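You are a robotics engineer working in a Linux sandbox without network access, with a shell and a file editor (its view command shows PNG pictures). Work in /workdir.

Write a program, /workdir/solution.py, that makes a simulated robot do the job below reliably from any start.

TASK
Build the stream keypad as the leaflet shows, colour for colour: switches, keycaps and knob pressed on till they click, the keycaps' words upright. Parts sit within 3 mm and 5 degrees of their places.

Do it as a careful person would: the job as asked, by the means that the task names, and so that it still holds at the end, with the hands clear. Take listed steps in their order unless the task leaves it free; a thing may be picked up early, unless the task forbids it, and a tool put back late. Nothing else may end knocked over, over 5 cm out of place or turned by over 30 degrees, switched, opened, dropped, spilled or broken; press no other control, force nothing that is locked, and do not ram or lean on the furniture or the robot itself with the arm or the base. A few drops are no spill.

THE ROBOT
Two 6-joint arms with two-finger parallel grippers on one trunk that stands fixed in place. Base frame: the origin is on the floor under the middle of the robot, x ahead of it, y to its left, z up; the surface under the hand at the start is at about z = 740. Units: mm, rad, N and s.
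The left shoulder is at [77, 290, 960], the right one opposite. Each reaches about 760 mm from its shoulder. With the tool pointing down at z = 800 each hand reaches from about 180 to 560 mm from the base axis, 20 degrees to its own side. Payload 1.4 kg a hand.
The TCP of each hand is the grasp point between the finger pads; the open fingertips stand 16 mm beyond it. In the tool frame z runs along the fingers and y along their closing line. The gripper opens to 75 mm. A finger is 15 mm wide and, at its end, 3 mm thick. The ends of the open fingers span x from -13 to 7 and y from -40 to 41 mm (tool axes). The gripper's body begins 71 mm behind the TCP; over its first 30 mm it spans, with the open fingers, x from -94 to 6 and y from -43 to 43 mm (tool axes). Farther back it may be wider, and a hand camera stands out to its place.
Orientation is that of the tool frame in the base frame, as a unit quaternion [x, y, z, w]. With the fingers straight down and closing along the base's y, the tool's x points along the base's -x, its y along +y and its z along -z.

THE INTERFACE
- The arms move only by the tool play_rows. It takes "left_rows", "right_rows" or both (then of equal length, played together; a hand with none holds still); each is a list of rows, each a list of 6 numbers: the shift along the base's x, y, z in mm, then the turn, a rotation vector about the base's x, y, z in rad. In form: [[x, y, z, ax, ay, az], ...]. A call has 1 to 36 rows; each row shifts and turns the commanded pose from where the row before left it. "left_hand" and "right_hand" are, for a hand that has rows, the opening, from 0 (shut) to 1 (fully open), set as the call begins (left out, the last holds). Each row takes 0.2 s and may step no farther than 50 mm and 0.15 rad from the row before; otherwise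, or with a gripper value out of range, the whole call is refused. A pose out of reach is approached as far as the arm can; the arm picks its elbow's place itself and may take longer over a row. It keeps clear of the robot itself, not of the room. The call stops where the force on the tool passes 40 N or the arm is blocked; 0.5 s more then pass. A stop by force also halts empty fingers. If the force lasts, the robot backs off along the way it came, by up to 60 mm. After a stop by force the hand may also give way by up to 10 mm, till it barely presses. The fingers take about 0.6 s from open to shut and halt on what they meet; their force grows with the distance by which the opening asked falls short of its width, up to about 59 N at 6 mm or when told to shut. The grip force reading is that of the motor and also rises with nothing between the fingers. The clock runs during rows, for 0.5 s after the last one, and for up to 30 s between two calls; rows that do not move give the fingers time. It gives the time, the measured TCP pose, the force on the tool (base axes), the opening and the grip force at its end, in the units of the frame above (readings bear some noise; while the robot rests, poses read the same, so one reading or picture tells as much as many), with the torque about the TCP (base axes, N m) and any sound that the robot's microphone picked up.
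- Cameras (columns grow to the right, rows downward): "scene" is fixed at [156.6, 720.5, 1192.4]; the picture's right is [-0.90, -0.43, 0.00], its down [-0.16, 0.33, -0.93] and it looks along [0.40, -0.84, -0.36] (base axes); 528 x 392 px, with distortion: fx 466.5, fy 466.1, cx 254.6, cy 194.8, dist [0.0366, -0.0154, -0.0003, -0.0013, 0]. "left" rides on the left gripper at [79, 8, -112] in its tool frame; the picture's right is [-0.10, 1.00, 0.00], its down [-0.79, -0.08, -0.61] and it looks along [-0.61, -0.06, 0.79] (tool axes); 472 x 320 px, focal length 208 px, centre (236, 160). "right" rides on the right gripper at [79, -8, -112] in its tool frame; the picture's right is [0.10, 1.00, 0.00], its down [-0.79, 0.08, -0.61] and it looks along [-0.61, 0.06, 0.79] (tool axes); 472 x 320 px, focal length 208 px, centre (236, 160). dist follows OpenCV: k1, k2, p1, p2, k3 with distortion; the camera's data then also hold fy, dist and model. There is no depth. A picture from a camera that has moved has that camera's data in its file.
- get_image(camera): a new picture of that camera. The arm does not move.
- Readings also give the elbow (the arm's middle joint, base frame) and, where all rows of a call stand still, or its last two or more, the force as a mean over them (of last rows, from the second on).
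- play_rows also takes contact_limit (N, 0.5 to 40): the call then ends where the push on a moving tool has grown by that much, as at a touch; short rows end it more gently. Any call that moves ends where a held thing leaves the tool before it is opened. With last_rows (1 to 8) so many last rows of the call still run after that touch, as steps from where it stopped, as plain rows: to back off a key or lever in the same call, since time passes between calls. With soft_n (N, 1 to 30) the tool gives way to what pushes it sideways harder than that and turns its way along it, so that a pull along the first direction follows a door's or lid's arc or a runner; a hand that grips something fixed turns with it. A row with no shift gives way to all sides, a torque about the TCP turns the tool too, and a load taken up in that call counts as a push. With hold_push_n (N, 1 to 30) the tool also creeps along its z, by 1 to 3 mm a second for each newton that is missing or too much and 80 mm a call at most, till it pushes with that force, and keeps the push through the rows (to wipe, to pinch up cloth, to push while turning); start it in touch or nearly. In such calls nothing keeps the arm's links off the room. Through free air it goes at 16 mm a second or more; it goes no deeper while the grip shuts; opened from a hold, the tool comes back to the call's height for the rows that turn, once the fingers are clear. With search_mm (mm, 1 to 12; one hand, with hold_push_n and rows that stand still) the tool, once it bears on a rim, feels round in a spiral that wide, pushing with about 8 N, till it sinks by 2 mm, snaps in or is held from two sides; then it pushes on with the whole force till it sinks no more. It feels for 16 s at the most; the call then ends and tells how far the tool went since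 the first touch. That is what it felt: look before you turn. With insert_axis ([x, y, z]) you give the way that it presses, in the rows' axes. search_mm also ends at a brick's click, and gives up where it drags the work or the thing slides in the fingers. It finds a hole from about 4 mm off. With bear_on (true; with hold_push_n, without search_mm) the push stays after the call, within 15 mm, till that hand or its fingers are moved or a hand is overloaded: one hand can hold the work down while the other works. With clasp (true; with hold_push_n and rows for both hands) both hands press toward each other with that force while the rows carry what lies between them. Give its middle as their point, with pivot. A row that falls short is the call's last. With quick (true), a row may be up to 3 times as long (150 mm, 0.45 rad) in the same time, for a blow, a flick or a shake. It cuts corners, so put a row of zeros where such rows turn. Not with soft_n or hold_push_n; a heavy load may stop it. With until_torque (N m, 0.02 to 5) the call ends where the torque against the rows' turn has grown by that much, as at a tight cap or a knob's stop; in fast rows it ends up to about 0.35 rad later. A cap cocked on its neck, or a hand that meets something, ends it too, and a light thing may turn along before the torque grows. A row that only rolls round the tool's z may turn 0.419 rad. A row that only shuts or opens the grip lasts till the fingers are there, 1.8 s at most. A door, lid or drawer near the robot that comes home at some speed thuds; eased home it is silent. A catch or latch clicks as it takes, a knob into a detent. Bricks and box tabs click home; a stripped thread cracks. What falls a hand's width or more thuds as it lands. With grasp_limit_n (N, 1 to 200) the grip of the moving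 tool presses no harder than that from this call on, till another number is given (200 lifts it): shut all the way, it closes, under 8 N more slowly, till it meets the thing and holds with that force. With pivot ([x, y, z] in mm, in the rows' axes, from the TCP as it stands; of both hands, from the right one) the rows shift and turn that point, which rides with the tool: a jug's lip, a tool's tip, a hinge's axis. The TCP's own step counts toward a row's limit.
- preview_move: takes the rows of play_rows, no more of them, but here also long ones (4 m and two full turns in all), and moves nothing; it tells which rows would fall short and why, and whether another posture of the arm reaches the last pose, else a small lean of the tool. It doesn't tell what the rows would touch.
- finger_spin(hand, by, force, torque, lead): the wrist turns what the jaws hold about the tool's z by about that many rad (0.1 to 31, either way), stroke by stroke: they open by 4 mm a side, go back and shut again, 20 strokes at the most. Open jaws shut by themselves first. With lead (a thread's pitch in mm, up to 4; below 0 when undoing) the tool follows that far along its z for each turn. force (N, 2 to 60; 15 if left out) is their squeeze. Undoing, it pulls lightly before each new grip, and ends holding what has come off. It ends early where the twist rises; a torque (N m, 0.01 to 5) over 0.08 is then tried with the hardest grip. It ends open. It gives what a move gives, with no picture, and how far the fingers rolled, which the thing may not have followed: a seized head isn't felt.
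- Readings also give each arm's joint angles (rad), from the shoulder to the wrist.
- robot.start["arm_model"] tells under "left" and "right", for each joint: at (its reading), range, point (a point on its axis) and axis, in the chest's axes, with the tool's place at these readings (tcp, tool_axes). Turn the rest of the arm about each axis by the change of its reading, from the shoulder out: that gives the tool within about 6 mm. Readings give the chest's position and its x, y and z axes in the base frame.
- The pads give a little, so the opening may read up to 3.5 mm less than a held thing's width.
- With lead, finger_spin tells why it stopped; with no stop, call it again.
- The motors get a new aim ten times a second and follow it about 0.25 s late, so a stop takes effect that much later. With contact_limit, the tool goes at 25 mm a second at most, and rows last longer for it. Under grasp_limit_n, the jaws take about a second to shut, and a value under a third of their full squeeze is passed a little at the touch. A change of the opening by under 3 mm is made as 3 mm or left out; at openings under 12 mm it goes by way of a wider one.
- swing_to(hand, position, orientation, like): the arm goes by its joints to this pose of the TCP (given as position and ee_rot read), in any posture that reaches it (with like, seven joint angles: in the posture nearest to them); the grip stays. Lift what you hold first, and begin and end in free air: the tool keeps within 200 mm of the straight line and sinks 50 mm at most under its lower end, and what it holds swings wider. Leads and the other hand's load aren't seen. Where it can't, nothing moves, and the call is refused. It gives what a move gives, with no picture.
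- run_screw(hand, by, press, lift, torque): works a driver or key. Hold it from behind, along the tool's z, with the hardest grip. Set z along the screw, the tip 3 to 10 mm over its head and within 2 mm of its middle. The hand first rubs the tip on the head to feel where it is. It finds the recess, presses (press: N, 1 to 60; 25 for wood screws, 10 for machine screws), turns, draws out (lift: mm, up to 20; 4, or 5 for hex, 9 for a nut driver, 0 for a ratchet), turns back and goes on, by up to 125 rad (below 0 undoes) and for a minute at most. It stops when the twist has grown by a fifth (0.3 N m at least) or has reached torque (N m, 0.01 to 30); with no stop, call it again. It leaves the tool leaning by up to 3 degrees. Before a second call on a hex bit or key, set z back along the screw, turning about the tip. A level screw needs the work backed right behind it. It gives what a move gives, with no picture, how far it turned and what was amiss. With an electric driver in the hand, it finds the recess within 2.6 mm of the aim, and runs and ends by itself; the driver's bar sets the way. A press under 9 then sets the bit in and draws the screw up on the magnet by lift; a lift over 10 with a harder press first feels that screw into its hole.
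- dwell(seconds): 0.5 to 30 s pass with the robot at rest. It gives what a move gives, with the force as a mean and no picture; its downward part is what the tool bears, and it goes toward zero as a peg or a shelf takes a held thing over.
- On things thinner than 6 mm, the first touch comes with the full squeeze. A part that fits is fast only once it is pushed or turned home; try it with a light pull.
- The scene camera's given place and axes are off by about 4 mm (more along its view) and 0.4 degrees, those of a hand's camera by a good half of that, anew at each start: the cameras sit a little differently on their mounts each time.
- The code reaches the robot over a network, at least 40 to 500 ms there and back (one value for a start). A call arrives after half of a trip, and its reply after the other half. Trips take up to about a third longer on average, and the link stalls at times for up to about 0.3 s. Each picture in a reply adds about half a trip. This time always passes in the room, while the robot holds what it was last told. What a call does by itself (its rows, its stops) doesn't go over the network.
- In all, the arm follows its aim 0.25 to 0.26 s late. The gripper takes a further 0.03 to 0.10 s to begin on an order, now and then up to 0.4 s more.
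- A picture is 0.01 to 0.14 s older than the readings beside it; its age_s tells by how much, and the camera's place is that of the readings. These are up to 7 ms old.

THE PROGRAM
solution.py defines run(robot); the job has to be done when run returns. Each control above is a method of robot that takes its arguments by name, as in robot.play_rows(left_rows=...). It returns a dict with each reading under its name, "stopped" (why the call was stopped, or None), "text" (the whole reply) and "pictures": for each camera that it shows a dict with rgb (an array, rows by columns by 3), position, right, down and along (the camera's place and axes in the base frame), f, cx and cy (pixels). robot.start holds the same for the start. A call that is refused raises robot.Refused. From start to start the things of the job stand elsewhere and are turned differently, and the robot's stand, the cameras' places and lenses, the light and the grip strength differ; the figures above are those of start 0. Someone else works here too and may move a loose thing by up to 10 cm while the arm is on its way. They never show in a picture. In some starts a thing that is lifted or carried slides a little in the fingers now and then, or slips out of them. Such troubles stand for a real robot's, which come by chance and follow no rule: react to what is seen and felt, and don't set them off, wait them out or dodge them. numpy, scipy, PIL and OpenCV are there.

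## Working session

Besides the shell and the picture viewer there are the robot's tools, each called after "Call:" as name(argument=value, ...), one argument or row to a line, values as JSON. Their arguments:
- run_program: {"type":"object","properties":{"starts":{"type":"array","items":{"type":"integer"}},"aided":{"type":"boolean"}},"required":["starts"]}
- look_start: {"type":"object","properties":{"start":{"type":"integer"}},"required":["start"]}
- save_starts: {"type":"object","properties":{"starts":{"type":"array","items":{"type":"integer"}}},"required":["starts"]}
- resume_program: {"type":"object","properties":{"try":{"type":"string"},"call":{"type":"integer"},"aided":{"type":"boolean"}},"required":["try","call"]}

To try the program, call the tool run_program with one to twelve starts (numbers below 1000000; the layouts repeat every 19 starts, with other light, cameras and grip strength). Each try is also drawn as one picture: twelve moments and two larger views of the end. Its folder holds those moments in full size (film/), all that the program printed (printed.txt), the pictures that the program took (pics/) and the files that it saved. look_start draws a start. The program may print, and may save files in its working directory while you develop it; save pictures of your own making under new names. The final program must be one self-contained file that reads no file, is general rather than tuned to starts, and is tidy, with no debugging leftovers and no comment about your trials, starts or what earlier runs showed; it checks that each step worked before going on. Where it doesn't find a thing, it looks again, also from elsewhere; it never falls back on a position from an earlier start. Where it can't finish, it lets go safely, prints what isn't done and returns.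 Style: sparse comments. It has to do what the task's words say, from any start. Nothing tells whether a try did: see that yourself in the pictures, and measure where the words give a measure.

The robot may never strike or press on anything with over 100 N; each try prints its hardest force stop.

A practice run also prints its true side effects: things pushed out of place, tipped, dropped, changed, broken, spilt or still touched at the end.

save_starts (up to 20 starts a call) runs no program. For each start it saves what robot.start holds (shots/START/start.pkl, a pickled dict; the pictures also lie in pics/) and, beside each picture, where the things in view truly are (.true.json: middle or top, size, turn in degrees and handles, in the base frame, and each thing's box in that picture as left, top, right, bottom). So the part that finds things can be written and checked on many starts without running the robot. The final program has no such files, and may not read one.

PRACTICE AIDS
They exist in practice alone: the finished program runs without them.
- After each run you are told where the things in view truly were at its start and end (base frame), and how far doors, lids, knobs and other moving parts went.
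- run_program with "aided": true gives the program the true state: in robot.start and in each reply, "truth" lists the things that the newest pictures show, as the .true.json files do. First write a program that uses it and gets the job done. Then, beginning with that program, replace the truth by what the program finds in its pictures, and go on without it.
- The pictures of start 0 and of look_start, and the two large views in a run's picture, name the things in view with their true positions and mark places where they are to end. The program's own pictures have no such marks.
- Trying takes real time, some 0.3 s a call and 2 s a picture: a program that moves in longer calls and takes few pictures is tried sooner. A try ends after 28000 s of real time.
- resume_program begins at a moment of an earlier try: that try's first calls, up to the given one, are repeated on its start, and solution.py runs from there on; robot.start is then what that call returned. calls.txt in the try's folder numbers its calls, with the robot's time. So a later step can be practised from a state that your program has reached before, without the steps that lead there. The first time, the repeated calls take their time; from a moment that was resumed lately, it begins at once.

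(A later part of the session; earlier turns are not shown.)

```bash
cd /workdir && cat src/job.py src/dev.py
```

```text
class Search:
    """Where a seat may truly lie, as an offset from where it is seen. Each touch that misses it tells a little."""
    GRID = np.moveaxis(np.mgrid[-6:6.1:0.25, -6:6.1:0.25], 0, -1)

    def __init__(self, likely=np.zeros(2)):
        self.best, self.aim = likely, likely
        self.odds = (1 + (((self.GRID - likely) / (0.7, 1.3)) ** 2).sum(-1) / 4) ** -3

    def touched(self, at, fits=False):
        inside = 1 / (1 + np.exp((np.abs(self.GRID - at).max(-1) - 1.2) / 0.25))
        self.odds *= 0.1 + 0.9 * (inside if fits else 1 - inside)
        drift = self.best - self.aim + 0.5 * np.clip(at - self.best, -2, 2)
        self.best = self.GRID.reshape(-1, 2)[cv2.blur(self.odds, (9, 9)).argmax()]
        self.aim = self.best - drift


class Job:
    def __init__(self, robot):
        self.bench = Bench(robot)
        self.plan = Planner(self.bench)
        self.scout = Scout(self.bench, self.plan)
        self.offsets, self.plate_near = {}, None

    def build(self):
        bench = self.bench
        self.scout.note(bench.calibrate())
        dbg_ckpt(self, "start")
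        self.go_on()

    def go_on(self):
        bench = self.bench
        if not bench.seated:
            self.persist(self.bring_case_near, 4)
            dbg_ckpt(self, "near")
        if bench.seated or self.persist(self.seat_plate, 10):
            dbg_ckpt(self, "plate")
            for colour, solid, u in LEAFLET:
                ready = solid is not KEYCAP or any(SEATS[other] == u for other in bench.mounted)
                if ready and (colour, solid) not in bench.mounted:
                    self.persist(lambda: self.mount(colour, solid), 14)
                    dbg_ckpt(self, colour + solid.name)
        for arm in bench.arms:
            self.persist(lambda: bench.park(arm) or True, 3)

    def persist(self, step, times):
        """Repeats a step till it reports that it is done."""
        for _ in range(times):
            try:
                if step():
                    return True
            except (Trouble, self.bench.robot.Refused) as trouble:
                print("Trying again:", trouble)
                dbg("TROUBLE", trouble, traceback.format_exc().split("\n")[-6:-2:3])
                for arm in self.bench.arms:
                    self.let_go(arm)
        return False

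    def let_go(self, arm):
        """Sets down what a hand still holds, opens the fingers and rises."""
        failures = Trouble, self.bench.robot.Refused
        with suppress(*failures):
            if arm.hold and arm.hold.part:
                arm.lift(25)
                return self.put_down(arm, arm.hold.part)
        with suppress(*failures):
            if arm.hold:
                p, R = arm.pose()
                points = arm.hold.points @ R.T + p
                arm.lift(-(points[:, 2] - self.bench.ground(points)).min(), contact_limit=8)
        arm.hold = None
        with suppress(*failures):
            if not arm.parked:
                arm.grip(min(arm.width + 6, 75))
                arm.lift(25)

    def come_down(self, arm, target, heights, seen, opening=None, alone=True):
        """Travels over a pose and lands at falling heights, looking each time, till the arm lands where it aims."""
        p, R = target()
        self.bench.travel(arm, p + (heights[0] + 25) * UP, R, opening, alone)
        seen(self.bench.look(arm, (8, 5, 3, 2)))
        for i, height in enumerate(heights + heights[-1:] * 3):
            p, R = target()
            if not arm.land(p + height * UP, R):
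                raise Trouble("the %s hand was stopped on its way down" % arm.name)
            seen(self.bench.look(arm))
            miss = arm.pose()[0] - target()[0] - height * UP
            dbg("  hover", height, miss, arm.force)
            if i + 1 >= len(heights) and np.abs(miss).max() < 0.9 + 0.3 * (i + 1 - len(heights)):
                break

    def sweep(self, goal):
        """The boxes that the case passes through on its way to a place."""
        places = np.linspace(self.bench.belief["case"], goal, 8)
        return [np.array([placed(UP * MAT, place) for place in places]),
                np.array([frame(place)[0] for place in places]), np.tile([110, 40, 30], (8, 1))]

    def in_the_way(self, goal):
        return [part for part in self.bench.loose if gap(part.points(), self.sweep(goal)) < 14]

    def bring_case_near(self):
        """Draws the case to the board's front rim, where the arms reach it well enough to press the parts home."""
        bench = self.bench
        board, case = bench.belief["board"].copy(), bench.belief["case"].copy()
        turn = board[2] + np.pi * round((case[2] - board[2]) / np.pi)
        goals = [np.r_[placed([u, -106, 0], board)[:2], turn] for u in range(-140, 141, 20)]
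        goal = min(goals, key=lambda goal: len(self.in_the_way(goal)) + abs(placed([ROW, 0, 0], goal)[1]) / 50
                   + abs(goal[1] - case[1]) / 150)
        dbg("case goal", goal, "from", case, [(p.colour, p.p) for p in self.in_the_way(goal)])
        if case[0] < goal[0] + 25:
            return True
        self.plan.reserved = [self.sweep(goal)]
        for _ in range(12):
            if not self.in_the_way(goal):
                self.scout.note([bench.overview(frame(goal)[1] + [30, 0, MAT])])
                if not self.in_the_way(goal):
                    break
            self.persist(lambda: self.set_aside(self.in_the_way(goal)[0]), 1)
        else:
            return False
        self.plan.reserved = []
        self.drag_case(goal)
        return bench.belief["case"][0] < goal[0] + 25

    def set_aside(self, part):
        if self.scout.inspect(part):
            self.put_down(self.take(part, False)[0], part)

    def drag_case(self, goal):
        bench = self.bench
        holds = [self.plan.post_grip(arm, goal) for arm in bench.arms]
        for arm, hold in zip(bench.arms, holds):
            first = arm is bench.arms[0]
            self.come_down(arm, lambda: hold.tool(*bench.on_case(0)), [18, 12], bench.check_case if first else bool, 24, first)
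            arm.reach(*hold.tool(*bench.on_case(0)), 2.5)
            arm.grip(0)
            dbg("post", arm.width, arm.pose()[0] - hold.tool(*bench.on_case(0))[0], arm.force)
            if not 1 < arm.width < 13:
                raise Trouble("the %s hand missed its post on the case" % arm.name)
        before, case = [arm.pose()[0] for arm in bench.arms], bench.belief["case"].copy()
        steps = np.linspace(case, goal, 25)[1:]
        paths = [arm.line(*(hold.tool(placed(UP * (CASE_TOP + 1), place), frame(place)[0]) for place in steps))
                 for arm, hold in zip(bench.arms, holds)]
        reply = bench.robot.play_rows(**{arm.name + "_rows": arm.rows(arm.aims(path)) for arm, path in zip(bench.arms, paths)})
        for arm in bench.arms:
            arm.answer(reply)
        shift = np.mean([arm.pose()[0] - p for arm, p in zip(bench.arms, before)], 0)
        dbg("dragged", shift, [(a.width, a.force, a.pose()[0] - h.tool(placed(UP * CASE_TOP, goal), frame(goal)[0])[0]) for a, h in zip(bench.arms, holds)])
        bench.belief.reset("case", np.r_[case[:2] + shift[:2], goal[2]], [6, 6, 0.05])
        bench.nudged(3)
        for arm in bench.arms:
            arm.grip(24)
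            arm.lift(40)
        for arm in bench.arms:
            bench.check_case(bench.overview(bench.on_case(0)[0], arm))
            dbg("after drag", bench.belief["case"], bench.belief["board"], tr(bench, "keypad case"), tr(bench, "keypad work board"))

    def plate_seat(self):
        seat, axes = self.bench.on_case(ROW)
        return seat, facing(axes)

    def plate_gaps(self, p, R):
        """How far each end of the plate is from its seat."""
        seat, axes = self.plate_seat()
        return np.array([(p - seat + (facing(R) - axes)[:, 0] * u) @ axes for u in (-78, 78)])

    def seat_plate(self):
        bench = self.bench
        if self.plate_near is not None or not bench.plate:
            bench.seek_plate(placed([0, 60, MAT], bench.belief["board"]) if self.plate_near is None else self.plate_near)
        if bench.plate[0][2] > CASE_TOP - 4 and self.plate_is_seated():
            return True
        bench.plate, self.plate_near = (bench.plate[0], facing(bench.plate[1])), bench.plate[0]
        arm, hold, opening, middle = self.plan.plate_grip(*bench.plate)
        self.come_down(arm, lambda: hold.tool(*bench.plate), [12, 9], bench.track_plate, opening)
        arm.reach(*hold.tool(*bench.plate), 2)
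        arm.grip(0)
        dbg("plate gripped", arm.width, arm.pose()[0] - hold.tool(*bench.plate)[0], arm.force, tr(bench, "switch plate"))
        if not opening - 16 < arm.width < opening - 8:
            raise Trouble("the fingers missed the plate")
        bench.track_plate(bench.look(arm))
        arm.hold, bench.plate = Hold(arm.pose(), *bench.plate, PLATE_BOX, arm.width), None
        try:
            arm.lift(14)
            pinned = middle and self.plate_onto_pins(arm)
            if not pinned:
                self.plate_behind_case(arm)
            pose, arm.hold = arm.hold.thing(*arm.pose()), None
        finally:
            self.plate_near = np.r_[arm.pose()[0][:2], MAT]
        arm.grip(opening)
        arm.lift(30)
        bench.nudged()
        bench.plate, self.plate_near = pose, pose[0]
        return pinned and self.plate_is_seated()

    def plate_is_seated(self):
        bench = self.bench
        bench.askew = True
        bench.track_plate(bench.overview(bench.on_case(ROW)[0]))
        gaps = self.plate_gaps(*bench.plate)
        dbg("plate gaps", gaps.ravel(), tr(bench, "switch plate"), tr(bench, "keypad case"))
        if np.abs(gaps).max() < 2.8:
            bench.plate, bench.seated = None, True
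        return bench.seated

    def watch_plate(self, view):
        arm, hidden = view.arm, cv2.dilate(view.fingers, None, iterations=3)
        share, p, R = fit_plate(view, *arm.hold.thing(view.p, view.R), [1, 1, 1, 0.05, 0.05, 0.05], hidden)
        if share > 0.3:
            arm.hold = Hold((view.p, view.R), p, R, PLATE_BOX, arm.hold.width)
        dbg("  held plate", arm.hold.p, "%.2f" % share, "gaps", self.plate_gaps(p, R).ravel(), tr(self.bench, "switch plate"))

    def plate_behind_case(self, arm):
        """Lays the plate on the mat, where it is in easy reach."""
        bench = self.bench
        self.watch_plate(bench.look(arm))
        p, R = arm.pose()
        centre, blocks = arm.hold.thing(p, R)[0], bench.blocks()
        shifts = [np.array([bench.on_case(0)[0][0] + 80 - centre[0], arm.side * y, 0]) for y in (40, 20, 0, -20, -40, 60)]
        points = PLATE_UNDERSIDE @ arm.hold.thing(p, R)[1].T + [*centre[:2], MAT + 2]
        shift = max(shifts, key=lambda shift: min(gap(points + shift, blocks), 12))
        arm.follow(arm.line((p + shift, R), step=8))
        self.watch_plate(bench.look(arm))
        arm.lift(MAT - arm.hold.thing(*arm.pose())[0][2], 3)
        dbg("laid", arm.force, arm.pose()[0], tr(bench, "switch plate"))

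    def plate_onto_pins(self, arm):
        """Lowers the plate, each time a little elsewhere, till both its ends go down over their pins."""
        ends = Search(), Search()

        def over(height=0.0):
            (seat, axes), (a, b) = self.plate_seat(), (end.aim for end in ends)
            return arm.hold.tool(seat + axes @ [*(a + b) / 2, height], axes @ rot(UP * (b - a)[1] / 156))

        self.come_down(arm, over, [16, 12], self.watch_plate)
        for _ in range(14):
            arm.land(*over(1), learn=0)
            rest = arm.aim
            arm.push(4, rest)
            self.bench.nudged(0.3)
            self.watch_plate(self.bench.look(arm))
            gaps = self.plate_gaps(*arm.hold.thing(*arm.pose()))
            if np.abs(gaps).max() < 3.5:
                return True
            for end, (u, v, height) in zip(ends, gaps):
                end.touched(np.array([u, v]), height < 3.5)
            arm.push(0, rest, stay=0)
            arm.lift(20)
        return False

    def mount(self, colour, solid):
        part = self.scout.find(colour, solid)
        arm, direct = self.take(part, True)
        try:
            legible = solid is not KEYCAP or part.word[0] > part.word[1:].max() + 0.7
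            if direct and legible and self.fit_on(arm, part):
                return self.finish(arm, part)
            self.put_down(arm, part)
        finally:
            self.scout.last[colour] = arm.pose()[0]
        return False

    def take(self, part, direct):
        bench, solid = self.bench, part.solid
        arm, hold, opening, direct = self.plan.taking(part, direct)
        part.tries += 1
        self.come_down(arm, lambda: hold.tool(part.p, part.R), [24, 18], lambda view: self.scout.track(part, view), opening)
        p, R = hold.tool(part.p, part.R)
        arm.reach(p, R, 2.2)
        arm.grip(0)
        dbg("  gripped", arm.width, arm.force)
        if not solid.width - 2.5 < arm.width < solid.width + 1.6:
            raise Trouble("the fingers missed the %s" % part)
        view = bench.look(arm)
        self.scout.track(part, view, hold)
        arm.hold = Hold((view.p, view.R), part.p, part.R, solid.points, arm.width, part)
        dbg("  hold", arm.hold.p, "planned", hold.p, "turn", rotvec(arm.hold.R @ hold.R.T) / DEG, view.tally)
        self.scout.lose(part)
        arm.lift(25, 4)
        return arm, direct

    def put_down(self, arm, part):
        bench = self.bench
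        for _ in range(4):
            pose = self.plan.resting(arm, part, arm.hold)[1]
            if pose is None:
                raise Trouble("there is no place for the %s" % part)
            p, R = pose
            dbg("put", p, "tool z", R[:, 2], "part z", (R @ arm.hold.R)[:, 2])
            bench.travel(arm, p + 30 * UP, R)
            self.scout.note([bench.look(arm, (8, 5, 3, 2))], part)
            if gap(arm.hold.points @ R.T + p + 3 * UP, bench.blocks()) > 5:
                break
        arm.land(p + 8 * UP, R)
        arm.land(p - UP, R, learn=0)
        part.p, part.R = arm.hold.thing(*arm.pose())
        dbg("  put at", arm.pose()[0] - p, arm.force)
        bench.loose.append(part)
        arm.hold, part.tries = None, part.tries - 1
        arm.grip(2 * part.solid.half + 8)
        arm.lift(25)

    def fit_on(self, arm, part):
        """Feels for the seat with light touches, and presses the part home once it has gone in."""
        bench, solid, u = self.bench, part.solid, SEATS[part.colour, part.solid]
        turn = self.plan.fitting(arm, part, arm.hold)[1]
        if turn is None:
            return False
        found = self.offsets.setdefault((arm.name, solid), [np.zeros(2)])
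        search = Search(np.mean(found, 0))

        def over(offset, height):
            p, R = bench.on_case(u + offset[0], offset[1], height)
            return arm.hold.tool(p, R @ rot(UP * turn))

        def where():
            p, R = bench.on_case(u)
            return (arm.hold.thing(*arm.pose())[0] - p) @ R

        self.come_down(arm, lambda: over(search.aim, solid.entry), [12, 6], bench.check_case)
        bench.sounds.clear()
        presses = 0
        for _ in range(8):
            arm.land(*over(search.aim, solid.entry - 2), learn=0)
            dbg("  landed", where(), arm.force)
            rest = arm.aim
            arm.push(6, rest)
            bench.nudged(0.3)
            view = bench.look(arm)
            at = where()
            dbg("  touch", search.best, at, arm.force, arm.width, view.tally, mine(bench, part), bench.sounds)
            if bench.clicked() or at[2] < solid.entry - (0.8 if solid is KEYCAP else 2):
                rest = arm.aims([arm.q, arm.joints(*over(at, max(at[2] - 2, solid.seat + 1)))])[-1]
                self.press(arm, rest, (7, 13, 19) if solid is SWITCH else (7, 13, 19, 24, 29))
                presses += 1
                dbg("  pressed", where(), mine(bench, part))
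                if bench.clicked() or (solid is SWITCH and min(at[2], where()[2]) < solid.entry - 3):
                    found.append(at[:2])
                    return True
            search.touched(at[:2])
            arm.push(0, rest, stay=0)
            arm.lift(20)
            if presses == 3:
                break
        part.tries += 1
        return False

    def press(self, arm, rest, forces):
        """Pushes harder step by step till something clicks, and eases off."""
        for force in forces:
            if self.bench.clicked():
                break
            whole = arm.push(force, rest)
            dbg("  press", force, whole, arm.force, arm.width, self.bench.sounds)
            if not whole:
                break
        if not arm.adrift:
            arm.push(2, rest)

    def finish(self, arm, part):
        """Lets go of a part in its seat. A switch, which slides in the fingers, may still need a push from their tips."""
        bench = self.bench
        arm.hold = None
        bench.mounted.append((part.colour, part.solid))
        try:
            arm.grip(arm.width + 5)
            arm.lift(25)
            bench.nudged()
            bench.clicked() or self.persist(lambda: self.thumb(part.colour, part.solid), 3)
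        finally:
            if not bench.clicked():
                bench.mounted.pop()
        dbg("MOUNTED" if bench.clicked() else "NO CLICK", part, bench.sounds, mine(bench, part))
        return bench.clicked()

    def thumb(self, colour, solid):
        bench = self.bench
        top = SEATS[colour, solid], 0, solid.top + 1
        arm, p, R = self.plan.pressing(bench.on_case(*top)[0])
        hold = Hold((p, R), *bench.on_case(*top), np.zeros((1, 3)))
        self.come_down(arm, lambda: hold.tool(*bench.on_case(*top)), [12, 7], bench.check_case, 6.5)
        arm.land(*hold.tool(*bench.on_case(*top)), learn=0)
        self.press(arm, arm.aim, (8, 14, 20, 25, 29, 33))
        arm.lift(25)
        bench.nudged()
        return bench.clicked()

import pickle, time, builtins, copy, traceback
np.set_printoptions(precision=1, suppress=True, linewidth=200)
_out = open("out.txt", "w")
SPY = None
def dbg(*a):
    builtins.print(SPY.n if SPY else "", *a, file=_out, flush=True)
NAMES = {"keypad switch": SWITCH, "stream keycap": KEYCAP, "volume knob": KNOB}
ORDER = [(k[0], k[1].name) for i in range(6) for k in (LEAFLET[i], LEAFLET[6 + i])] + [("teal", "knob")]
def things_of(tr):
    return (tr["things"] if isinstance(tr, dict) else tr) or []
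class Spy:
    def __init__(s, robot):
        s.r, s.start, s.Refused, s.log, s.truth, s.n, s.known, s.metas, s.shift = robot, robot.start, robot.Refused, [], [], 0, {}, [], None
        s.see(robot.start.get("truth"))
    def see(s, truth):
        if not truth: return
        s.truth = things_of(truth); small = [t for t in s.truth if t["name"] in NAMES]
        if len(small) == 13: s.known.update(zip(ORDER, small)); return
        if not s.known or not small: return
        # ordered matching by kind and distance
        n, m = len(small), 13; C = np.full((n + 1, m + 1), 1e9); C[0] = 0
        d = lambda i, j: 1e6 if NAMES[small[i]["name"]].name != ORDER[j][1] else np.sqrt(np.linalg.norm(np.subtract(small[i]["centre"], s.known[ORDER[j]]["centre"])))
        for i in range(n):
            for j in range(m): C[i + 1, j + 1] = min(C[i + 1, j], C[i, j] + d(i, j))
        j = m
        for i in range(n, 0, -1):
            while C[i, j] == C[i, j - 1]: j -= 1
            s.known[ORDER[j - 1]] = small[i - 1]; j -= 1
    def __getattr__(s, name):
        if name.startswith("__"): raise AttributeError(name)
        def call(**kw):
            res = getattr(s.r, name)(**kw); s.n += 1
            s.see(res.get("truth"))
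            s.log.append((name, kw, {k: v for k, v in res.items() if k not in ("truth", "pictures")}))
            return res
        return call
def truth(tr, name):
    return [x for x in things_of(tr) if x["name"] == name]
def tr(B, name):
    return [(t["centre"], t["yaw"], t["tilt"]) for t in truth(B.robot.truth, name)]
def mine(B, part):
    t = B.robot.known.get((part.colour, part.solid.name)); c = truth(B.robot.truth, "keypad case")
    if not t or not c: return ""
    c = c[0]; d = (np.array(t["centre"]) - c["centre"]) @ rot(UP * c["yaw"] * DEG)
    return "TRUE du %.0f dv %.0f h %.0f yaw %.0f tilt %.0f" % (d[0] - SEATS[part.colour, part.solid], d[1], t["foot_top_z"][0] - 769, wrap((t["yaw"] - c["yaw"]) * DEG) / DEG, t["tilt"])
def dbg_note(B, view):
    if not hasattr(view, "meta"):
        view.meta = dict(n=view.n); B.robot.metas.append(view.meta)
    view.meta.update(arm=view.arm.name, at=view.at, axes=view.axes, f=view.f, c=view.c, p=view.p, R=view.R, width=view.width, tally=view.tally, truth=view.truth, known=view.known,
                     hold=view.arm.hold and (view.arm.hold.p, view.arm.hold.R, view.arm.hold.points), plate=(B.plate, B.seated), mounted=[(c, s.name) for c, s in B.mounted],
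                     places={k: B.belief[k].copy() for k in ("board", "case") if k in B.belief.slot}, loose=[(p.colour, p.solid.name, p.p, p.R, p.known) for p in B.loose])
def dbg_true(B, colour, solid, p, R):
    t = B.robot.known.get((colour, solid.name))
    if not t: return ""
    if B.robot.shift is None: anchor(B)
    c, yaw = to_mine(B, t); e = p + R @ solid.middle - c; dy = (heading(R[:, 0]) - yaw) / DEG; dy = (dy + 180) % 360 - 180 if solid is KEYCAP else (dy + 45) % 90 - 45
    return "| ERR %s dyaw %.0f tilt %.0f/%.0f" % (e, dy, np.arccos(np.clip(R[2, 2], -1, 1)) / DEG, t["tilt"])
def dbg_fit(B, part, views, best, rivals):
    views[-1].meta["inspect"] = (part.colour, best.solid.name); views[-1].meta["fit"] = (part.colour, best.solid.name, *best.poses[-1])
    dbg("  seen", part.colour, best.solid.name, views[-1].arm.name, best.poses[-1][0], "areas", np.round(best.areas), "gains", np.round(best.gain), "margin %.0f" % (best.merit - max(rivals, default=0)), best.word if best.solid is KEYCAP else "", dbg_true(B, part.colour, best.solid, *best.poses[-1]))
def dbg_track(B, part, view, fit, hold):
    view.meta["fit"] = (part.colour, part.solid.name, fit.p, fit.R); view.meta["held"] = hold is not None
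    dbg("  track", fit.p - part.p, "%.1f" % (rotvec(fit.R @ part.R.T)[2] / DEG), "area %.0f gain %.0f" % (fit.area, fit.gain[0]), fit.word if part.solid is KEYCAP else "", list(view.tally.values()), dbg_true(B, part.colour, part.solid, fit.p, fit.R))
_look = Arm.look
def look2(self):
    v = _look(self); v.n, v.truth, v.known = SPY.n, SPY.truth, dict(SPY.known); return v
Arm.look = look2
class _P(pickle.Pickler):
    def persistent_id(s, o):
        if isinstance(o, Spy): return ("robot",)
        if isinstance(o, Solid): return ("cls", o.name.upper())
        if isinstance(o, type) and globals().get(o.__name__) is o and o.__module__ == Spy.__module__: return ("cls", o.__name__)
class _U(pickle.Unpickler):
    def persistent_load(s, k): return s.robot if k[0] == "robot" else globals()[k[1]]
def dbg_ckpt(J, tag):
    r = J.bench.robot
    for a in J.bench.arms: a.reply = {k: v for k, v in a.reply.items() if k not in ("pictures", "truth")}
    _P(open("ck_%s.pkl" % tag, "wb")).dump(dict(J=J, n=r.n, truth=r.truth, shift=r.shift, known=r.known)); dbg("CKPT", tag, r.n, "cpu %.0f" % time.process_time())
def resume(robot, path):
    u = _U(open("/workdir/runs/" + path, "rb")); u.robot = robot; d = u.load()
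    robot.n, robot.truth, robot.shift, robot.known = d["n"], d["truth"], d["shift"], d["known"]
    return d["J"]
def to_mine(B, t):
    c, yaw = B.robot.shift; p = B.belief["board"]; d = p[2] - yaw
    return rot([0, 0, d]) @ (np.array(t["centre"]) - [c[0], c[1], 0]) + [p[0], p[1], 0], np.radians(t["yaw"]) + d
def anchor(B):
    t = (truth(B.robot.start["truth"], "keypad work board") or truth(B.robot.truth, "keypad work board"))[0]; B.robot.shift = (t["centre"], np.radians(t["yaw"]))
def run(robot):
    global SPY
    SPY = Spy(robot)
    try:
        main(SPY)
    except BaseException:
        dbg(traceback.format_exc())
    finally:
        pickle.dump(dict(log=SPY.log, metas=SPY.metas), open("log.pkl", "wb"))
```

```bash
cd /workdir && cat src/bench.py src/scout.py
```

```text
class Bench:
    """The arms, and what is known of the board, the case, the plate and the parts."""
    SAFE = CASE_TOP + 45
    LOOKOUTS = ((440, 130, 940, -10, 22), (330, 230, 900, 0, -5), (400, 60, 880, -25, 5), (470, 230, 870, -40, 15),
                (240, 130, 880, -10, -5))

    def __init__(self, robot):
        self.robot, self.belief, self.sounds = robot, Belief(), []
        self.arms = [Arm(name, robot, self.belief, self.sounds) for name in ("left", "right")]
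        self.plate_on_board, self.askew, self.seated = None, False, False
        self.loose, self.mounted = [], []
        self.belief.reset("part", 0, [20, 20])

    @property
    def plate(self):
        """The pose of the plate while it lies loose; it moves with the board."""
        if self.plate_on_board:
            R, t = frame(self.belief["board"])
            return R @ self.plate_on_board[0] + t, R @ self.plate_on_board[1]

    @plate.setter
    def plate(self, pose):
        R, t = frame(self.belief["board"])
        self.plate_on_board = pose and (R.T @ (pose[0] - t), R.T @ pose[1])

    def clicked(self):
        heard = " ".join(self.sounds)
        return heard.rfind("snap") > heard.rfind("pop")

    def on_case(self, u, v=0.0, height=0.0):
        return placed([u, v, CASE_TOP + height], self.belief["case"]), frame(self.belief["case"])[0]

    def rim_hulls(self):
        sides = [(s * 271.5, 0, 3.5, 160) for s in (-1, 1)] + [(u, s * 156.5, 25, 3.5) for s in (-1, 1) for u in range(-250, 251, 50)]
        return [placed(box(*side, TABLE, RIM), self.belief["board"]) for side in sides]

    def case_hull(self):
        return [placed(box(0, 0, 110, 40, MAT, CASE_TOP), self.belief["case"])] if "case" in self.belief.slot else []

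    def plate_hull(self):
        pose = self.on_case(ROW) if self.seated else self.plate
        return [PLATE_BOX @ pose[1].T + pose[0]] if pose else []

    def hulls(self, loose=True):
        """The corners of the parts that are loose or mounted."""
        out = [part.points() for part in self.loose if loose]
        for colour, solid in self.mounted:
            p, R = self.on_case(SEATS[colour, solid], 0, solid.seat)
            out.append(solid.points @ R.T + p)
        return out

    def things(self, view):
        hidden = view.gripper | cover(view, self.hulls(), 2)
        out = [("board", BOARD_EDGES, hidden | cover(view, self.case_hull() + self.plate_hull(), 2))]
        if self.case_hull():
            R, t = frame(self.belief["case"])
            over = cover(view, self.plate_hull(), 2) if self.plate and self.plate[0][2] > RAILS + 3 else 0
            out.append(("case", seated_edges((view.at - t) @ R) if self.seated else CASE_EDGES, hidden | over))
        return out

    def fit(self, view, reaches=(5, 3, 2)):
        view.tally, self.belief.cov = register(self.belief, view, self.things, reaches)
        return view

    def best_fit(self, view, trials, reaches):
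        """Fits from each pair of prior and offset, and keeps what explains most."""
        b, tried = self.belief, []
        for prior, offset in trials:
            b.mean = prior
            tally, cov = register(b, view, self.things, reaches, offset)
            tried.append((sum(2 * good - seen for seen, good in tally.values()), b.mean, cov, tally))
        _, b.mean, b.cov, view.tally = max(tried, key=lambda t: t[0])
        view.arm.place_camera(view)

    def fit_anew(self, view, tries, reaches):
        """Fits a picture that may be far off, from random draws of the belief."""
        mean, root = self.belief.mean, np.linalg.cholesky(self.belief.cov)
        draws = np.random.default_rng(0).normal(size=(tries, len(mean))) @ root.T
        self.best_fit(view, [(mean, draw * min(k / 5, 1.5)) for k, draw in enumerate(draws)], reaches)

    def fit_first(self, view):
        """Fits an arm's first picture, and then slides the board along each axis, as its lines are much alike."""
        b = self.belief
        prior, cov = b.mean, b.cov
        self.fit_anew(view, 40, (26, 16, 10, 6, 4, 3, 2))
        rate = view.arm.place_camera(view)
        rate[:2, b.slot["board"]] -= np.eye(3)[:2]
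        ways = np.linalg.solve(rate @ cov @ rate.T, rate @ cov)
        for way in ways[[0, 1, 0]]:
            b.cov = cov
            self.best_fit(view, [(prior, b.mean - prior + way * shift) for shift in range(-56, 57, 8)], (6, 4, 3, 2))

    def look(self, arm, reaches=(5, 3, 2)):
        b, view = self.belief, arm.look()
        before = b.mean.copy(), b.cov.copy()
        if not fitted(self.fit(view, reaches)):
            dbg("  refit", view.tally)
            b.mean, b.cov = before
            b.fade(arm.name + " play", 1, 2 * arm.PLAY)
            self.fit_anew(view, 10, (12, 8, 5, 3, 2))
            dbg("  refitted", view.tally)
            if not fitted(view):
                b.mean, b.cov = before
                arm.place_camera(view)
        dbg_note(self, view)
        return view

    def check_case(self, view):
        """Finds the case again if this picture shows that it has moved."""
        if not fitted(view, "case"):
            self.find_case(self.overview(self.on_case(0)[0] + 30 * UP, view.arm))
            raise Trouble("the case is no longer where it was")

    def nudged(self, size=1.0):
        """The case and the board may have slid a little."""
        for name in ("case", "board"):
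            self.belief.fade(name, 1, size * np.array([0.5, 0.5, 0.003]))

    def ground(self, points):
        """The height of what lies under these points."""
        def within(name, u, halves):
            R, t = frame(self.belief[name])
            return (np.abs(((points - t) @ R)[..., :2] - (u, 0)) < halves).all(-1)

        tops = [(within("case", SEATS[colour, solid], solid.half - 1), CASE_TOP + solid.top) for colour, solid in self.mounted[::-1]]
        tops += [(within("case", ROW, PLATE[:2]) & self.seated, CASE_TOP + PLATE[2]), (within("case", 0, (109, 39)), CASE_TOP),
                 (within("board", 0, (275, 160)), MAT)]
        return np.select(*zip(*tops), TABLE)

    def blocks(self, skip=None):
        """All that stands above the table and the mat, as boxes: centres, axes and half sizes."""
        b, level = self.belief, []
        for s, pin in zip((-1, 1), PINS):
            level += [("board", s * 271.5, 0, 3.5, 160, TABLE, RIM), ("board", 0, s * 156.5, 275, 3.5, TABLE, RIM),
                      ("board", s * 48, 95, 2.5, 20, MAT, RAILS), ("case", pin, 0, 2.5, 2.5, MAT, CASE_TOP + 7)]
        level += [("case", 0, 0, 110, 40, MAT, CASE_TOP), ("case", SHAFT, 0, 3, 3, MAT, CASE_TOP + 14)]
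        if self.seated:
            level.append(("case", ROW, 0, *PLATE[:2], MAT, CASE_TOP + PLATE[2]))
        for colour, solid in self.mounted:
            level.append(("case", SEATS[colour, solid], 0, solid.half - 0.5, solid.half - 0.5, MAT, CASE_TOP + solid.top))
        out = [(placed([u, v, (low + high) / 2], b[name]), frame(b[name])[0], (du, dv, (high - low) / 2))
               for name, u, v, du, dv, low, high in level if name != skip]
        out += [(part.middle(), part.R, (part.solid.half, part.solid.half, part.solid.height / 2))
                for part in self.loose if part is not skip]
        if self.plate and skip != "plate":
            out.append((self.plate_hull()[0].mean(0), self.plate[1], (*PLATE[:2], PLATE[2] / 2)))
        return [np.array(column) for column in zip(*out)]

    def raised(self, arm, q, points):
        """The joints with the tool lifted from q as far as travel needs."""
        p, R = arm.model(q, np.zeros(3))[:2]
        rise = max(0, self.SAFE - p[2] - (points @ R[2]).min())
        while stand_gap(p + rise * UP, R) < 20:
            rise += 10
        p, R, _ = arm.kin.forward(q)
        return arm.kin.inverse(p + rise * UP, R, q)[0]

    def travel(self, arm, p, R, opening=None, alone=True):
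        """Goes up, across by the joints and down to a pose; slowly with a load."""
        other = self.arms[arm is self.arms[0]]
        if alone and not other.parked:
            self.park(other)
        if arm.adrift:
            arm.lift(20)
        points = np.vstack([gripper_points(75), arm.hold.points if arm.hold else np.zeros((0, 3))])
        pace, start, end = 18 if arm.hold else 45, arm.q, arm.joints(p, R, arm.seed(p), short=25)
        steps = int(np.abs(end - start).max() / 0.12) + 1
        path = [start]
        for q in [self.raised(arm, start + (end - start) * k / steps, points) for k in range(steps + 1)] + [end]:
            far = np.linalg.norm(arm.kin.forward(q)[0] - arm.kin.forward(path[-1])[0])
            n = int(np.ceil(max(far, np.abs(q - path[-1]).max() * 250) / pace - 0.02))
            path += list(np.linspace(path[-1], q, n + 1)[1:])
        arm.go(path + [end], opening=opening)

    def park(self, arm):
        self.travel(arm, np.array([260, arm.side * 380, 940.0]), tool_axes(0), alone=False)
        arm.parked = True

    def lookout(self, arm, x, y, z, yaw, lean):
        self.travel(arm, np.array([x, arm.side * y, z], float), tool_axes(arm.side * yaw * DEG, lean * DEG), 75)
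        return arm.look()

    def overview(self, point, arm=None):
        """Looks at the bench round a point."""
        arm = arm or min(self.arms, key=lambda arm: arm.radius(point))
        R = tool_axes(arm.bearing(point) / 2, np.clip((arm.radius(point) - 400) / 500, 0, 0.6))
        p = point - R @ [-0.33, 0, 0.94] * 230 - R @ arm.mount_at
        while stand_gap(p, R) < 20:
            p[0] += 10
        while arm.radius(p) > 400 and arm.effort(p, R) > 1:
            p -= rot(UP * arm.bearing(p))[:, 0] * 15
        self.travel(arm, p, R, 75)
        return self.look(arm, (12, 8, 5, 3, 2))

    def calibrate(self):
        """Looks over the bench with each hand, and finds the cameras' places, the arms' errors and the flat things."""
        b, views = self.belief, []
        for arm in self.arms:
            own = [self.lookout(arm, *pose) for pose in self.LOOKOUTS]
            arm.fit_mount(own)
            views += own
        for i, view in enumerate(views):
            arm = view.arm
            arm.place_camera(view)
            b.reset(arm.name + " play", 0, arm.PLAY)
            if i == 0:
                self.find_board(view)
            if i % len(self.LOOKOUTS) == 0:
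                self.fit_first(view)
            else:
                self.fit(view, (12, 8, 5, 3, 2))
        nearer = views[0 if b["board"][1] > 0 else len(self.LOOKOUTS)]
        self.fit(nearer)
        self.find_case(nearer)
        self.find_plate(nearer, [RAILS])
        for view in views:
            b.reset(view.arm.name + " play", 0, view.arm.PLAY)
            self.fit(view, (6, 4, 3, 2))
            dbg_note(self, view)
        self.find_plate(nearer, [RAILS])
        for arm in self.arms:
            b.reset(arm.name + " play", 0, arm.PLAY)
        return views

    def find_board(self, view):
        light = view.image.mean(2)
        table = np.percentile(light[:130], 80)
        dark = np.clip((0.75 * table - light) / (0.15 * table), -1, 1)
        _, place = seek_rectangle(view, dark, MAT, 268, 153, 30, np.arange(-110, -69, 2) * DEG)
        self.belief.reset("board", place, [40, 50, 0.1])

    def on_board(self, view, margin=-6):
        return cover(view, [placed(box(0, 0, 268 + margin, 156 + margin, MAT, CASE_TOP), self.belief["board"])]) > 0

    def find_case(self, view):
        b, inside, light = self.belief, self.on_board(view), view.image.mean(2)
        mat = np.median(light[inside & (view.gripper == 0)])
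        pale = np.clip((view.image[..., 1] - 1.3 * mat) / (0.2 * mat), -1, 1) * inside
        _, (x, y, turn) = seek_rectangle(view, pale, CASE_TOP, 109, 39, 10, np.arange(0, 180, 2) * DEG)
        trials = []
        for t, u in product((turn, turn - np.pi), (-7, 0, 7)):
            b.reset("case", (x + u * np.cos(t), y + u * np.sin(t), t), [8, 8, 0.06])
            trials.append((b.mean.copy(), 0))
        self.best_fit(view, trials, (6, 4, 3, 2))

    def plate_fit(self, view, p, R, shift, turn, askew):
        hidden = view.gripper | cover(view, self.hulls(), 2) | cover(view, self.case_hull() * int(p[2] < CASE_TOP - 8))
        return fit_plate(view, p, R, [shift, shift, *((3, 0.06, 0.06) if askew else (0.05, 0.001, 0.001)), turn], hidden)

    def find_plate(self, view, levels, margin=-6):
        """Seeks the plate lying level at these heights, and else aslant."""
        brass = np.clip((view.image @ MIXES[BRASS] - 45) / 15, -1, 1) * self.on_board(view, margin)
        brass, guesses = cv2.morphologyEx(brass.astype(np.float32), cv2.MORPH_CLOSE, np.ones((9, 9))), []
        for level in levels:
            _, place = seek_rectangle(view, brass, level + 4, *PLATE[:2], 12, np.arange(-180, 0, 3) * DEG)
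            guesses += [(placed([u, 0, level], place), frame(place)[0]) for u in range(-32, 33, 8)]
        fits = [(*self.plate_fit(view, *guess, 8, 0.06, askew), askew) for guess in guesses for askew in {False, len(levels) > 1}]
        blocks = self.blocks("plate")

        def merit(fit):
            under = PLATE_UNDERSIDE @ fit[2].T + fit[1]
            afloat = min(gap(under, blocks), (under[:, 2] - self.ground(under)).min())
            return fit[0] - 0.12 * fit[3] - 0.04 * max(abs(afloat) - 3, 0)

        share, p, R, self.askew = max(fits, key=merit)
        self.plate = (p, R) if share > 0.4 else None
        dbg("find plate %.2f" % share, p, rotvec(R) / DEG, self.askew, tr(self, "switch plate"))

    def seek_plate(self, near):
        """Looks for the plate from several places."""
        self.plate = None
        for shift, arm in product(([0, 0, 0], [-50, 70, 0], [-50, -70, 0]), sorted(self.arms, key=lambda arm: arm.radius(near))):
            if not self.plate:
                self.find_plate(self.overview(near + shift, arm), (TABLE, MAT, RAILS, CASE_TOP, CASE_TOP + 6), 40)
        if not self.plate:
            raise Trouble("the plate is not to be seen")

    def track_plate(self, view):
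        share, p, R = self.plate_fit(view, *self.plate, 3, 0.03, self.askew)
        dbg("  plate %.2f" % share, p - self.plate[0], rotvec(R @ self.plate[1].T) / DEG, view.tally)
        self.plate = (p, R) if share > 0.3 else None
        if not self.plate:
            raise Trouble("the plate is no longer where it was")


def fitted(view, *names):
    """Whether the edges in view, of these things or of all, lie where they should."""
    seen, good = np.sum([view.tally[name] for name in names or view.tally], 0)
    return good >= 0.5 * seen - 10


def gap(points, blocks):
    """The least distance from the points to the boxes; below 0 inside."""
    centres, axes, halves = blocks
    out = np.abs((points - centres[:, None]) @ axes) - halves[:, None]
    return (np.linalg.norm(np.maximum(out, 0), axis=2) + np.minimum(out.max(2), 0)).min()


TURNS = np.diag([0, 0, 0, 0.2, 0.2, 0.2])[3:]


class Scout:
    """Finds the small parts by their colours, and their kinds and poses by fitting their solids."""
    CELL = 3.0
    GRID = np.moveaxis(np.mgrid[170:800:CELL, -480:480:CELL, 0:1], 0, -1)[:, :, 0]

    def __init__(self, bench, plan):
        self.bench, self.plan, self.empty, self.last, self.anyhow = bench, plan, [], {}, False

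    def solids(self, colour):
        return [solid for other, solid in SEATS if other == colour and (colour, solid) not in self.bench.mounted]

    def distances(self, point):
        return np.linalg.norm((self.GRID - point)[..., :2], axis=-1)

    def lookalikes(self, view, colour, grow):
        """Where a picture has this colour but no loose part: on the plate, the circuit board or a mounted part."""
        bench = self.bench
        hulls = [points for (other, _), points in zip(bench.mounted, bench.hulls(loose=False)) if other == colour]
        for v, half in (((-15.5, 2), (15.5, 2)) if bench.seated else ((0, 17.5),)) * (colour == "green"):
            hulls.append(placed(box(ROW, v, 87.5, half, CASE_TOP, CASE_TOP + 1), bench.belief["case"]))
        brass = cover(view, bench.plate_hull() * (colour in ("yellow", "orange")), grow)
        if colour == "orange":
            brass[cv2.cvtColor(cv2.blur(view.image, (3, 3)), cv2.COLOR_RGB2HSV)[..., 0] < 26] = 0
        return brass | cover(view, hulls, grow)

    def patch(self, view, colour, middle):
        return Patch(view, colour, middle, view.fingers | self.lookalikes(view, colour, 1), 18)

    def evidence(self, view, colour, grid):
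        """How much each point of a grid looks like a part of this colour, and how well the view shows it."""
        bench, b = self.bench, self.bench.belief
        hulls = bench.hulls(loose=False)
        if colour in ("white", "yellow", "orange"):
            hulls += bench.rim_hulls()
        if colour == "white":
            hulls += bench.case_hull() + bench.plate_hull()
        points = grid + UP * (bench.ground(grid) + 8)[..., None]
        pixels = view.pixel(points)
        known = (sample(view.gripper, pixels) == 0) & (pixels > 0).all(-1) & (pixels < view.size - 1).all(-1)
        known &= ((points - view.at) @ view.axes[:, 2] > 30) & (grid[..., 0] < b["board"][0] + 190)
        free = sample(cover(view, hulls, 2) | self.lookalikes(view, colour, 2), pixels) == 0
        if colour == "white":
            light = np.log(sample(view.image.min(2), pixels) + 8)
            ground = cv2.morphologyEx(light, cv2.MORPH_OPEN, np.ones((11, 11)))
            vivid = sample(np.ptp(view.image, axis=2) / (view.image.max(2) + 8), pixels) * free > 0.38
            score = np.clip((light - ground - 0.12) / 0.2, 0, 1) * (cv2.dilate(np.uint8(vivid), np.ones((7, 7))) == 0)
        else:
            score = sample(tinted(view.image, colour).astype(np.float32), pixels)
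            free &= cv2.dilate(np.uint8(cv2.blur(score * free, (25, 25)) > 0.42), np.ones((25, 25))) == 0
        score, known = (score * known * free).astype(np.float32), known.astype(np.float32)
        inner = cv2.blur(score, (5, 5))
        outer = (cv2.blur(score, (17, 17)) * 17 ** 2 - cv2.blur(score, (11, 11)) * 11 ** 2) / (17 ** 2 - 11 ** 2)
        near = np.minimum(220 / np.linalg.norm(points - view.at, axis=-1), 1.2) ** 3
        return inner - 2 * outer, cv2.blur(known, (5, 5)) ** 3 * near

    def survey(self, views, colour, grid):
        scores, weights = np.array([self.evidence(view, colour, grid) for view in views]).swapaxes(0, 1)
        return (scores * weights).sum(0) / (weights.sum(0) + 0.05), weights.sum(0)

    def note(self, views, skip=None):
        """Brings the list of loose parts up to date with these pictures, and gives how well they show the bench."""
        bench, seen = self.bench, 0
        for colour in filter(self.solids, ("white", *HUES)):
            score, seen = self.survey(views, colour, self.GRID)
            for part in [part for part in bench.loose if part.colour == colour]:
                near = self.distances(part.middle()) < 14
                if part is not skip and colour != "white" and near.any() and seen[near].min() > 0.5:
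                    peak = np.where(near, score, -1).argmax()
                    part.p[:2] += (self.GRID.reshape(-1, 3)[peak] - part.middle())[:2] * (not part.known)
                    if score.flat[peak] < 0.05:
                        self.lose(part)
                        continue
                score[self.distances(part.middle()) < 24] = 0
            for other, point in self.empty:
                score[self.distances(point) < 18 * (other == colour)] = 0
            while True:
                held = [arm.hold.part for arm in bench.arms if arm.hold and arm.hold.part]
                missing = len(self.solids(colour)) > sum(part.colour == colour for part in bench.loose + held)
                if score.max() < (0.15 if missing else 1 if colour == "white" else 0.45):
                    break
                spot = self.GRID.reshape(-1, 3)[score.argmax()]
                bench.loose.append(Part(colour, spot + UP * bench.ground(spot)))
                dbg("  noted", colour, spot, "%.2f" % score.max())
                score[self.distances(spot) < 24] = 0
        return seen

    def lose(self, part):
        dbg("  lost", part.colour, part.p)
        self.last[part.colour] = part.p
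        if part in self.bench.loose:
            self.bench.loose.remove(part)

    def find(self, colour, solid):
        """A loose part with its pose. Where it is missing, looks first round its last place and then all over."""
        bench, seen = self.bench, 0
        for _ in range(16):
            parts = [part for part in bench.loose if part.colour == colour and (part.solid is solid or not part.known)]
            for part in sorted(parts, key=lambda part: not part.known):
                if self.inspect(part) and part.solid is solid:
                    return part
            reach = np.minimum(*(self.distances(arm.kin.point[0]) for arm in bench.arms))
            odds = 0.03 + np.exp(-(self.distances(self.last.get(colour, np.array([400, 0, 0]))) / 120) ** 2)
            odds *= np.exp(-3 * seen) * (reach < 640) * (self.GRID[..., 0] > 220)
            point = self.GRID.reshape(-1, 3)[np.where(reach < 600, cv2.blur(odds, (40, 40)), 0).argmax()]
            dbg("  search", colour, point)
            seen = seen + self.note([bench.overview(point + UP * MAT)])
        self.empty, self.anyhow = [], self.anyhow or colour == "white"
        for part in bench.loose:
            part.known &= part.colour != colour
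        raise Trouble("the %s %s is not to be seen" % (colour, solid.name))

    def inspect(self, part):
        """Looks at a part from close by till its kind and pose are clear, and tells whether it is there at all."""
        bench, views = self.bench, []
        while len(views) < 5:
            arm, p, R = self.plan.viewpoint(part.middle(), views)
            bench.travel(arm, p, R, 60)
            views.append(bench.look(arm, (8, 5, 3, 2)))
            best, *others = self.identify(part, views, self.solids(part.colour))
            rivals = [fit.merit for fit in others if fit.solid is not best.solid or fit.R[:, 2] @ best.R[:, 2] < 0.9]
            legible = best.solid is not KEYCAP or best.R[2, 2] < 0.97 or best.word[0] - best.word[1:].max() > 0.9
            dbg_fit(bench, part, views, best, rivals)
            blank = part.colour == "white" and len(views) > 2 and best.word[0] < 1.5 and not self.anyhow
            if best.areas[-1] < -60 or (len(views) > 1 and best.area < 0) or blank:
                self.empty.append((part.colour, part.middle()))
                self.lose(part)
                self.note(views[-1:])
                return False
            part.solid, (part.p, part.R), part.word = best.solid, best.poses[-1], best.word
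            if len(views) > 1 and legible and best.merit > max(rivals, default=-np.inf) + 25:
                break
        part.known = True
        bench.belief.reset("part", part.middle()[:2], [20, 20])
        sight_part(bench.belief, views[-1], part.middle())
        self.note(views, part)
        return True

    def track(self, part, view, hold=None):
        """Corrects a part's pose by one picture; fingers that have shut on it have turned and centred it."""
        belief, middle, R, ways = self.bench.belief, part.middle(), part.R, TURNS[2:] / 2
        if hold:
            p, held = hold.thing(view.p, view.R)
            across = unit(view.R[:, 1] * [1, 1, 0])
            shift = across * ((p + held @ part.solid.middle - middle) @ across)
            middle = middle + shift
            belief.mean[belief.slot["part"]] += shift[:2]
            belief.fade("part", 1, 0.4 + 2 * np.abs(across[:2]))
            R, ways = rot(UP * rotvec(held @ R.T)[2]) @ R, [np.r_[3 * np.cross(across, UP), 0, 0, 0], np.r_[0, 0, 0, 0.01 * UP]]
        patch = self.patch(view, part.colour, middle)
        fit = Fit([patch], part.solid, middle, R, part.points()[:, 2].min(), ways, 0.3 if hold else 4).refine(5)
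        if not hold:
            moved = Fit([patch], part.solid, middle, R, fit.floor, ways).align(10).refine(5)
            fit = max(fit, moved, key=lambda fit: fit.merit)
        dbg_track(self.bench, part, view, fit, hold)
        if not hold and (fit.gain[0] < 130 or (fit.area < -120 and fit.word[0] < 0.8)):
            self.lose(part)
            raise Trouble("the %s is no longer where it was" % part)
        part.p, part.R, part.word = fit.p, fit.R, part.word + fit.word
        part.p = part.p + sight_part(belief, view, part.middle()) - part.middle()
        dbg("    sighted", part.p - fit.p)

    def locate(self, part, views, reach):
        """The likeliest middle of a part within this reach of where it was."""
        n = int(reach / self.CELL) + 12
        around = part.middle() * [1, 1, 0] + np.moveaxis(np.mgrid[-n:n + 1, -n:n + 1, 0:1], 0, -1)[:, :, 0] * self.CELL
        far = np.linalg.norm(around - around[n, n], axis=-1)
        score = cv2.GaussianBlur(self.survey(views, part.colour, around)[0], (0, 0), 1) - 0.3 * (far / reach) ** 2
        spot = around.reshape(-1, 3)[score.argmax()]
        return spot + UP * (self.bench.ground(spot) + 8)

    def by_word(self, patches, spot, floor):
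        """The fit of an upright keycap that its word alone suggests."""
        p, tried = np.r_[spot[:2], floor], []
        for yaw in np.arange(0, 90, 7.5) * DEG:
            read = [read_word(patch.view, patch.colour, p, rot(UP * yaw), 36) for patch in patches]
            tried += [(sum(scores[k] for scores, _ in read), yaw + k * np.pi / 2, [(s[k], d[k]) for s, d in read]) for k in range(4)]
        _, yaw, found = max(tried, key=lambda t: t[0])
        fit = Fit(patches, KEYCAP, spot, rot(UP * yaw), floor, TURNS[2:]).align(8)
        for i, (score, shift) in enumerate(found):
            fit.first[i] = spot + shift if score > 0.5 else fit.first[i]
        return fit

    def identify(self, part, views, solids):
        """The fits of these solids to the part, in all the ways it may lie, with the best first."""
        spot, fits = self.locate(part, views, 25), []
        floor = spot[2] - 8
        patches = [self.patch(view, part.colour, spot) for view in views]
        for solid in solids:
            tried = []
            for tilt in (*solid.rests, 0.55, 1.1, 2.5):
                for turn in np.arange(0, 2 * np.pi / (solid.sides if tilt in (0, np.pi) else 1), np.pi / (6 if tilt else 12)):
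                    fit = Fit(patches, solid, spot, rot(UP * turn) @ rot([tilt, 0, 0]), floor, TURNS[2 * (tilt in solid.rests):])
                    fit.doubt = 0 if tilt == 0 else 10 + 5 * (tilt not in solid.rests) + 15 * (tilt > 2)
                    tried.append(fit.align(8))
            tried.sort(key=lambda fit: fit.doubt - fit.area)
            chosen = []
            for fit in tried:
                if all(other.axes[:, 2] @ fit.axes[:, 2] < 0.9 for other in chosen) and (len(chosen) < 4 or abs(fit.axes[2, 2]) > 0.99):
                    chosen.append(fit)
            if solid is KEYCAP:
                chosen.append(self.by_word(patches, spot, floor))
            fits += [fit.turn_to_word().refine(3).turn_to_word().refine(3) for fit in chosen]
        return sorted(fits, key=lambda fit: -fit.merit)
```

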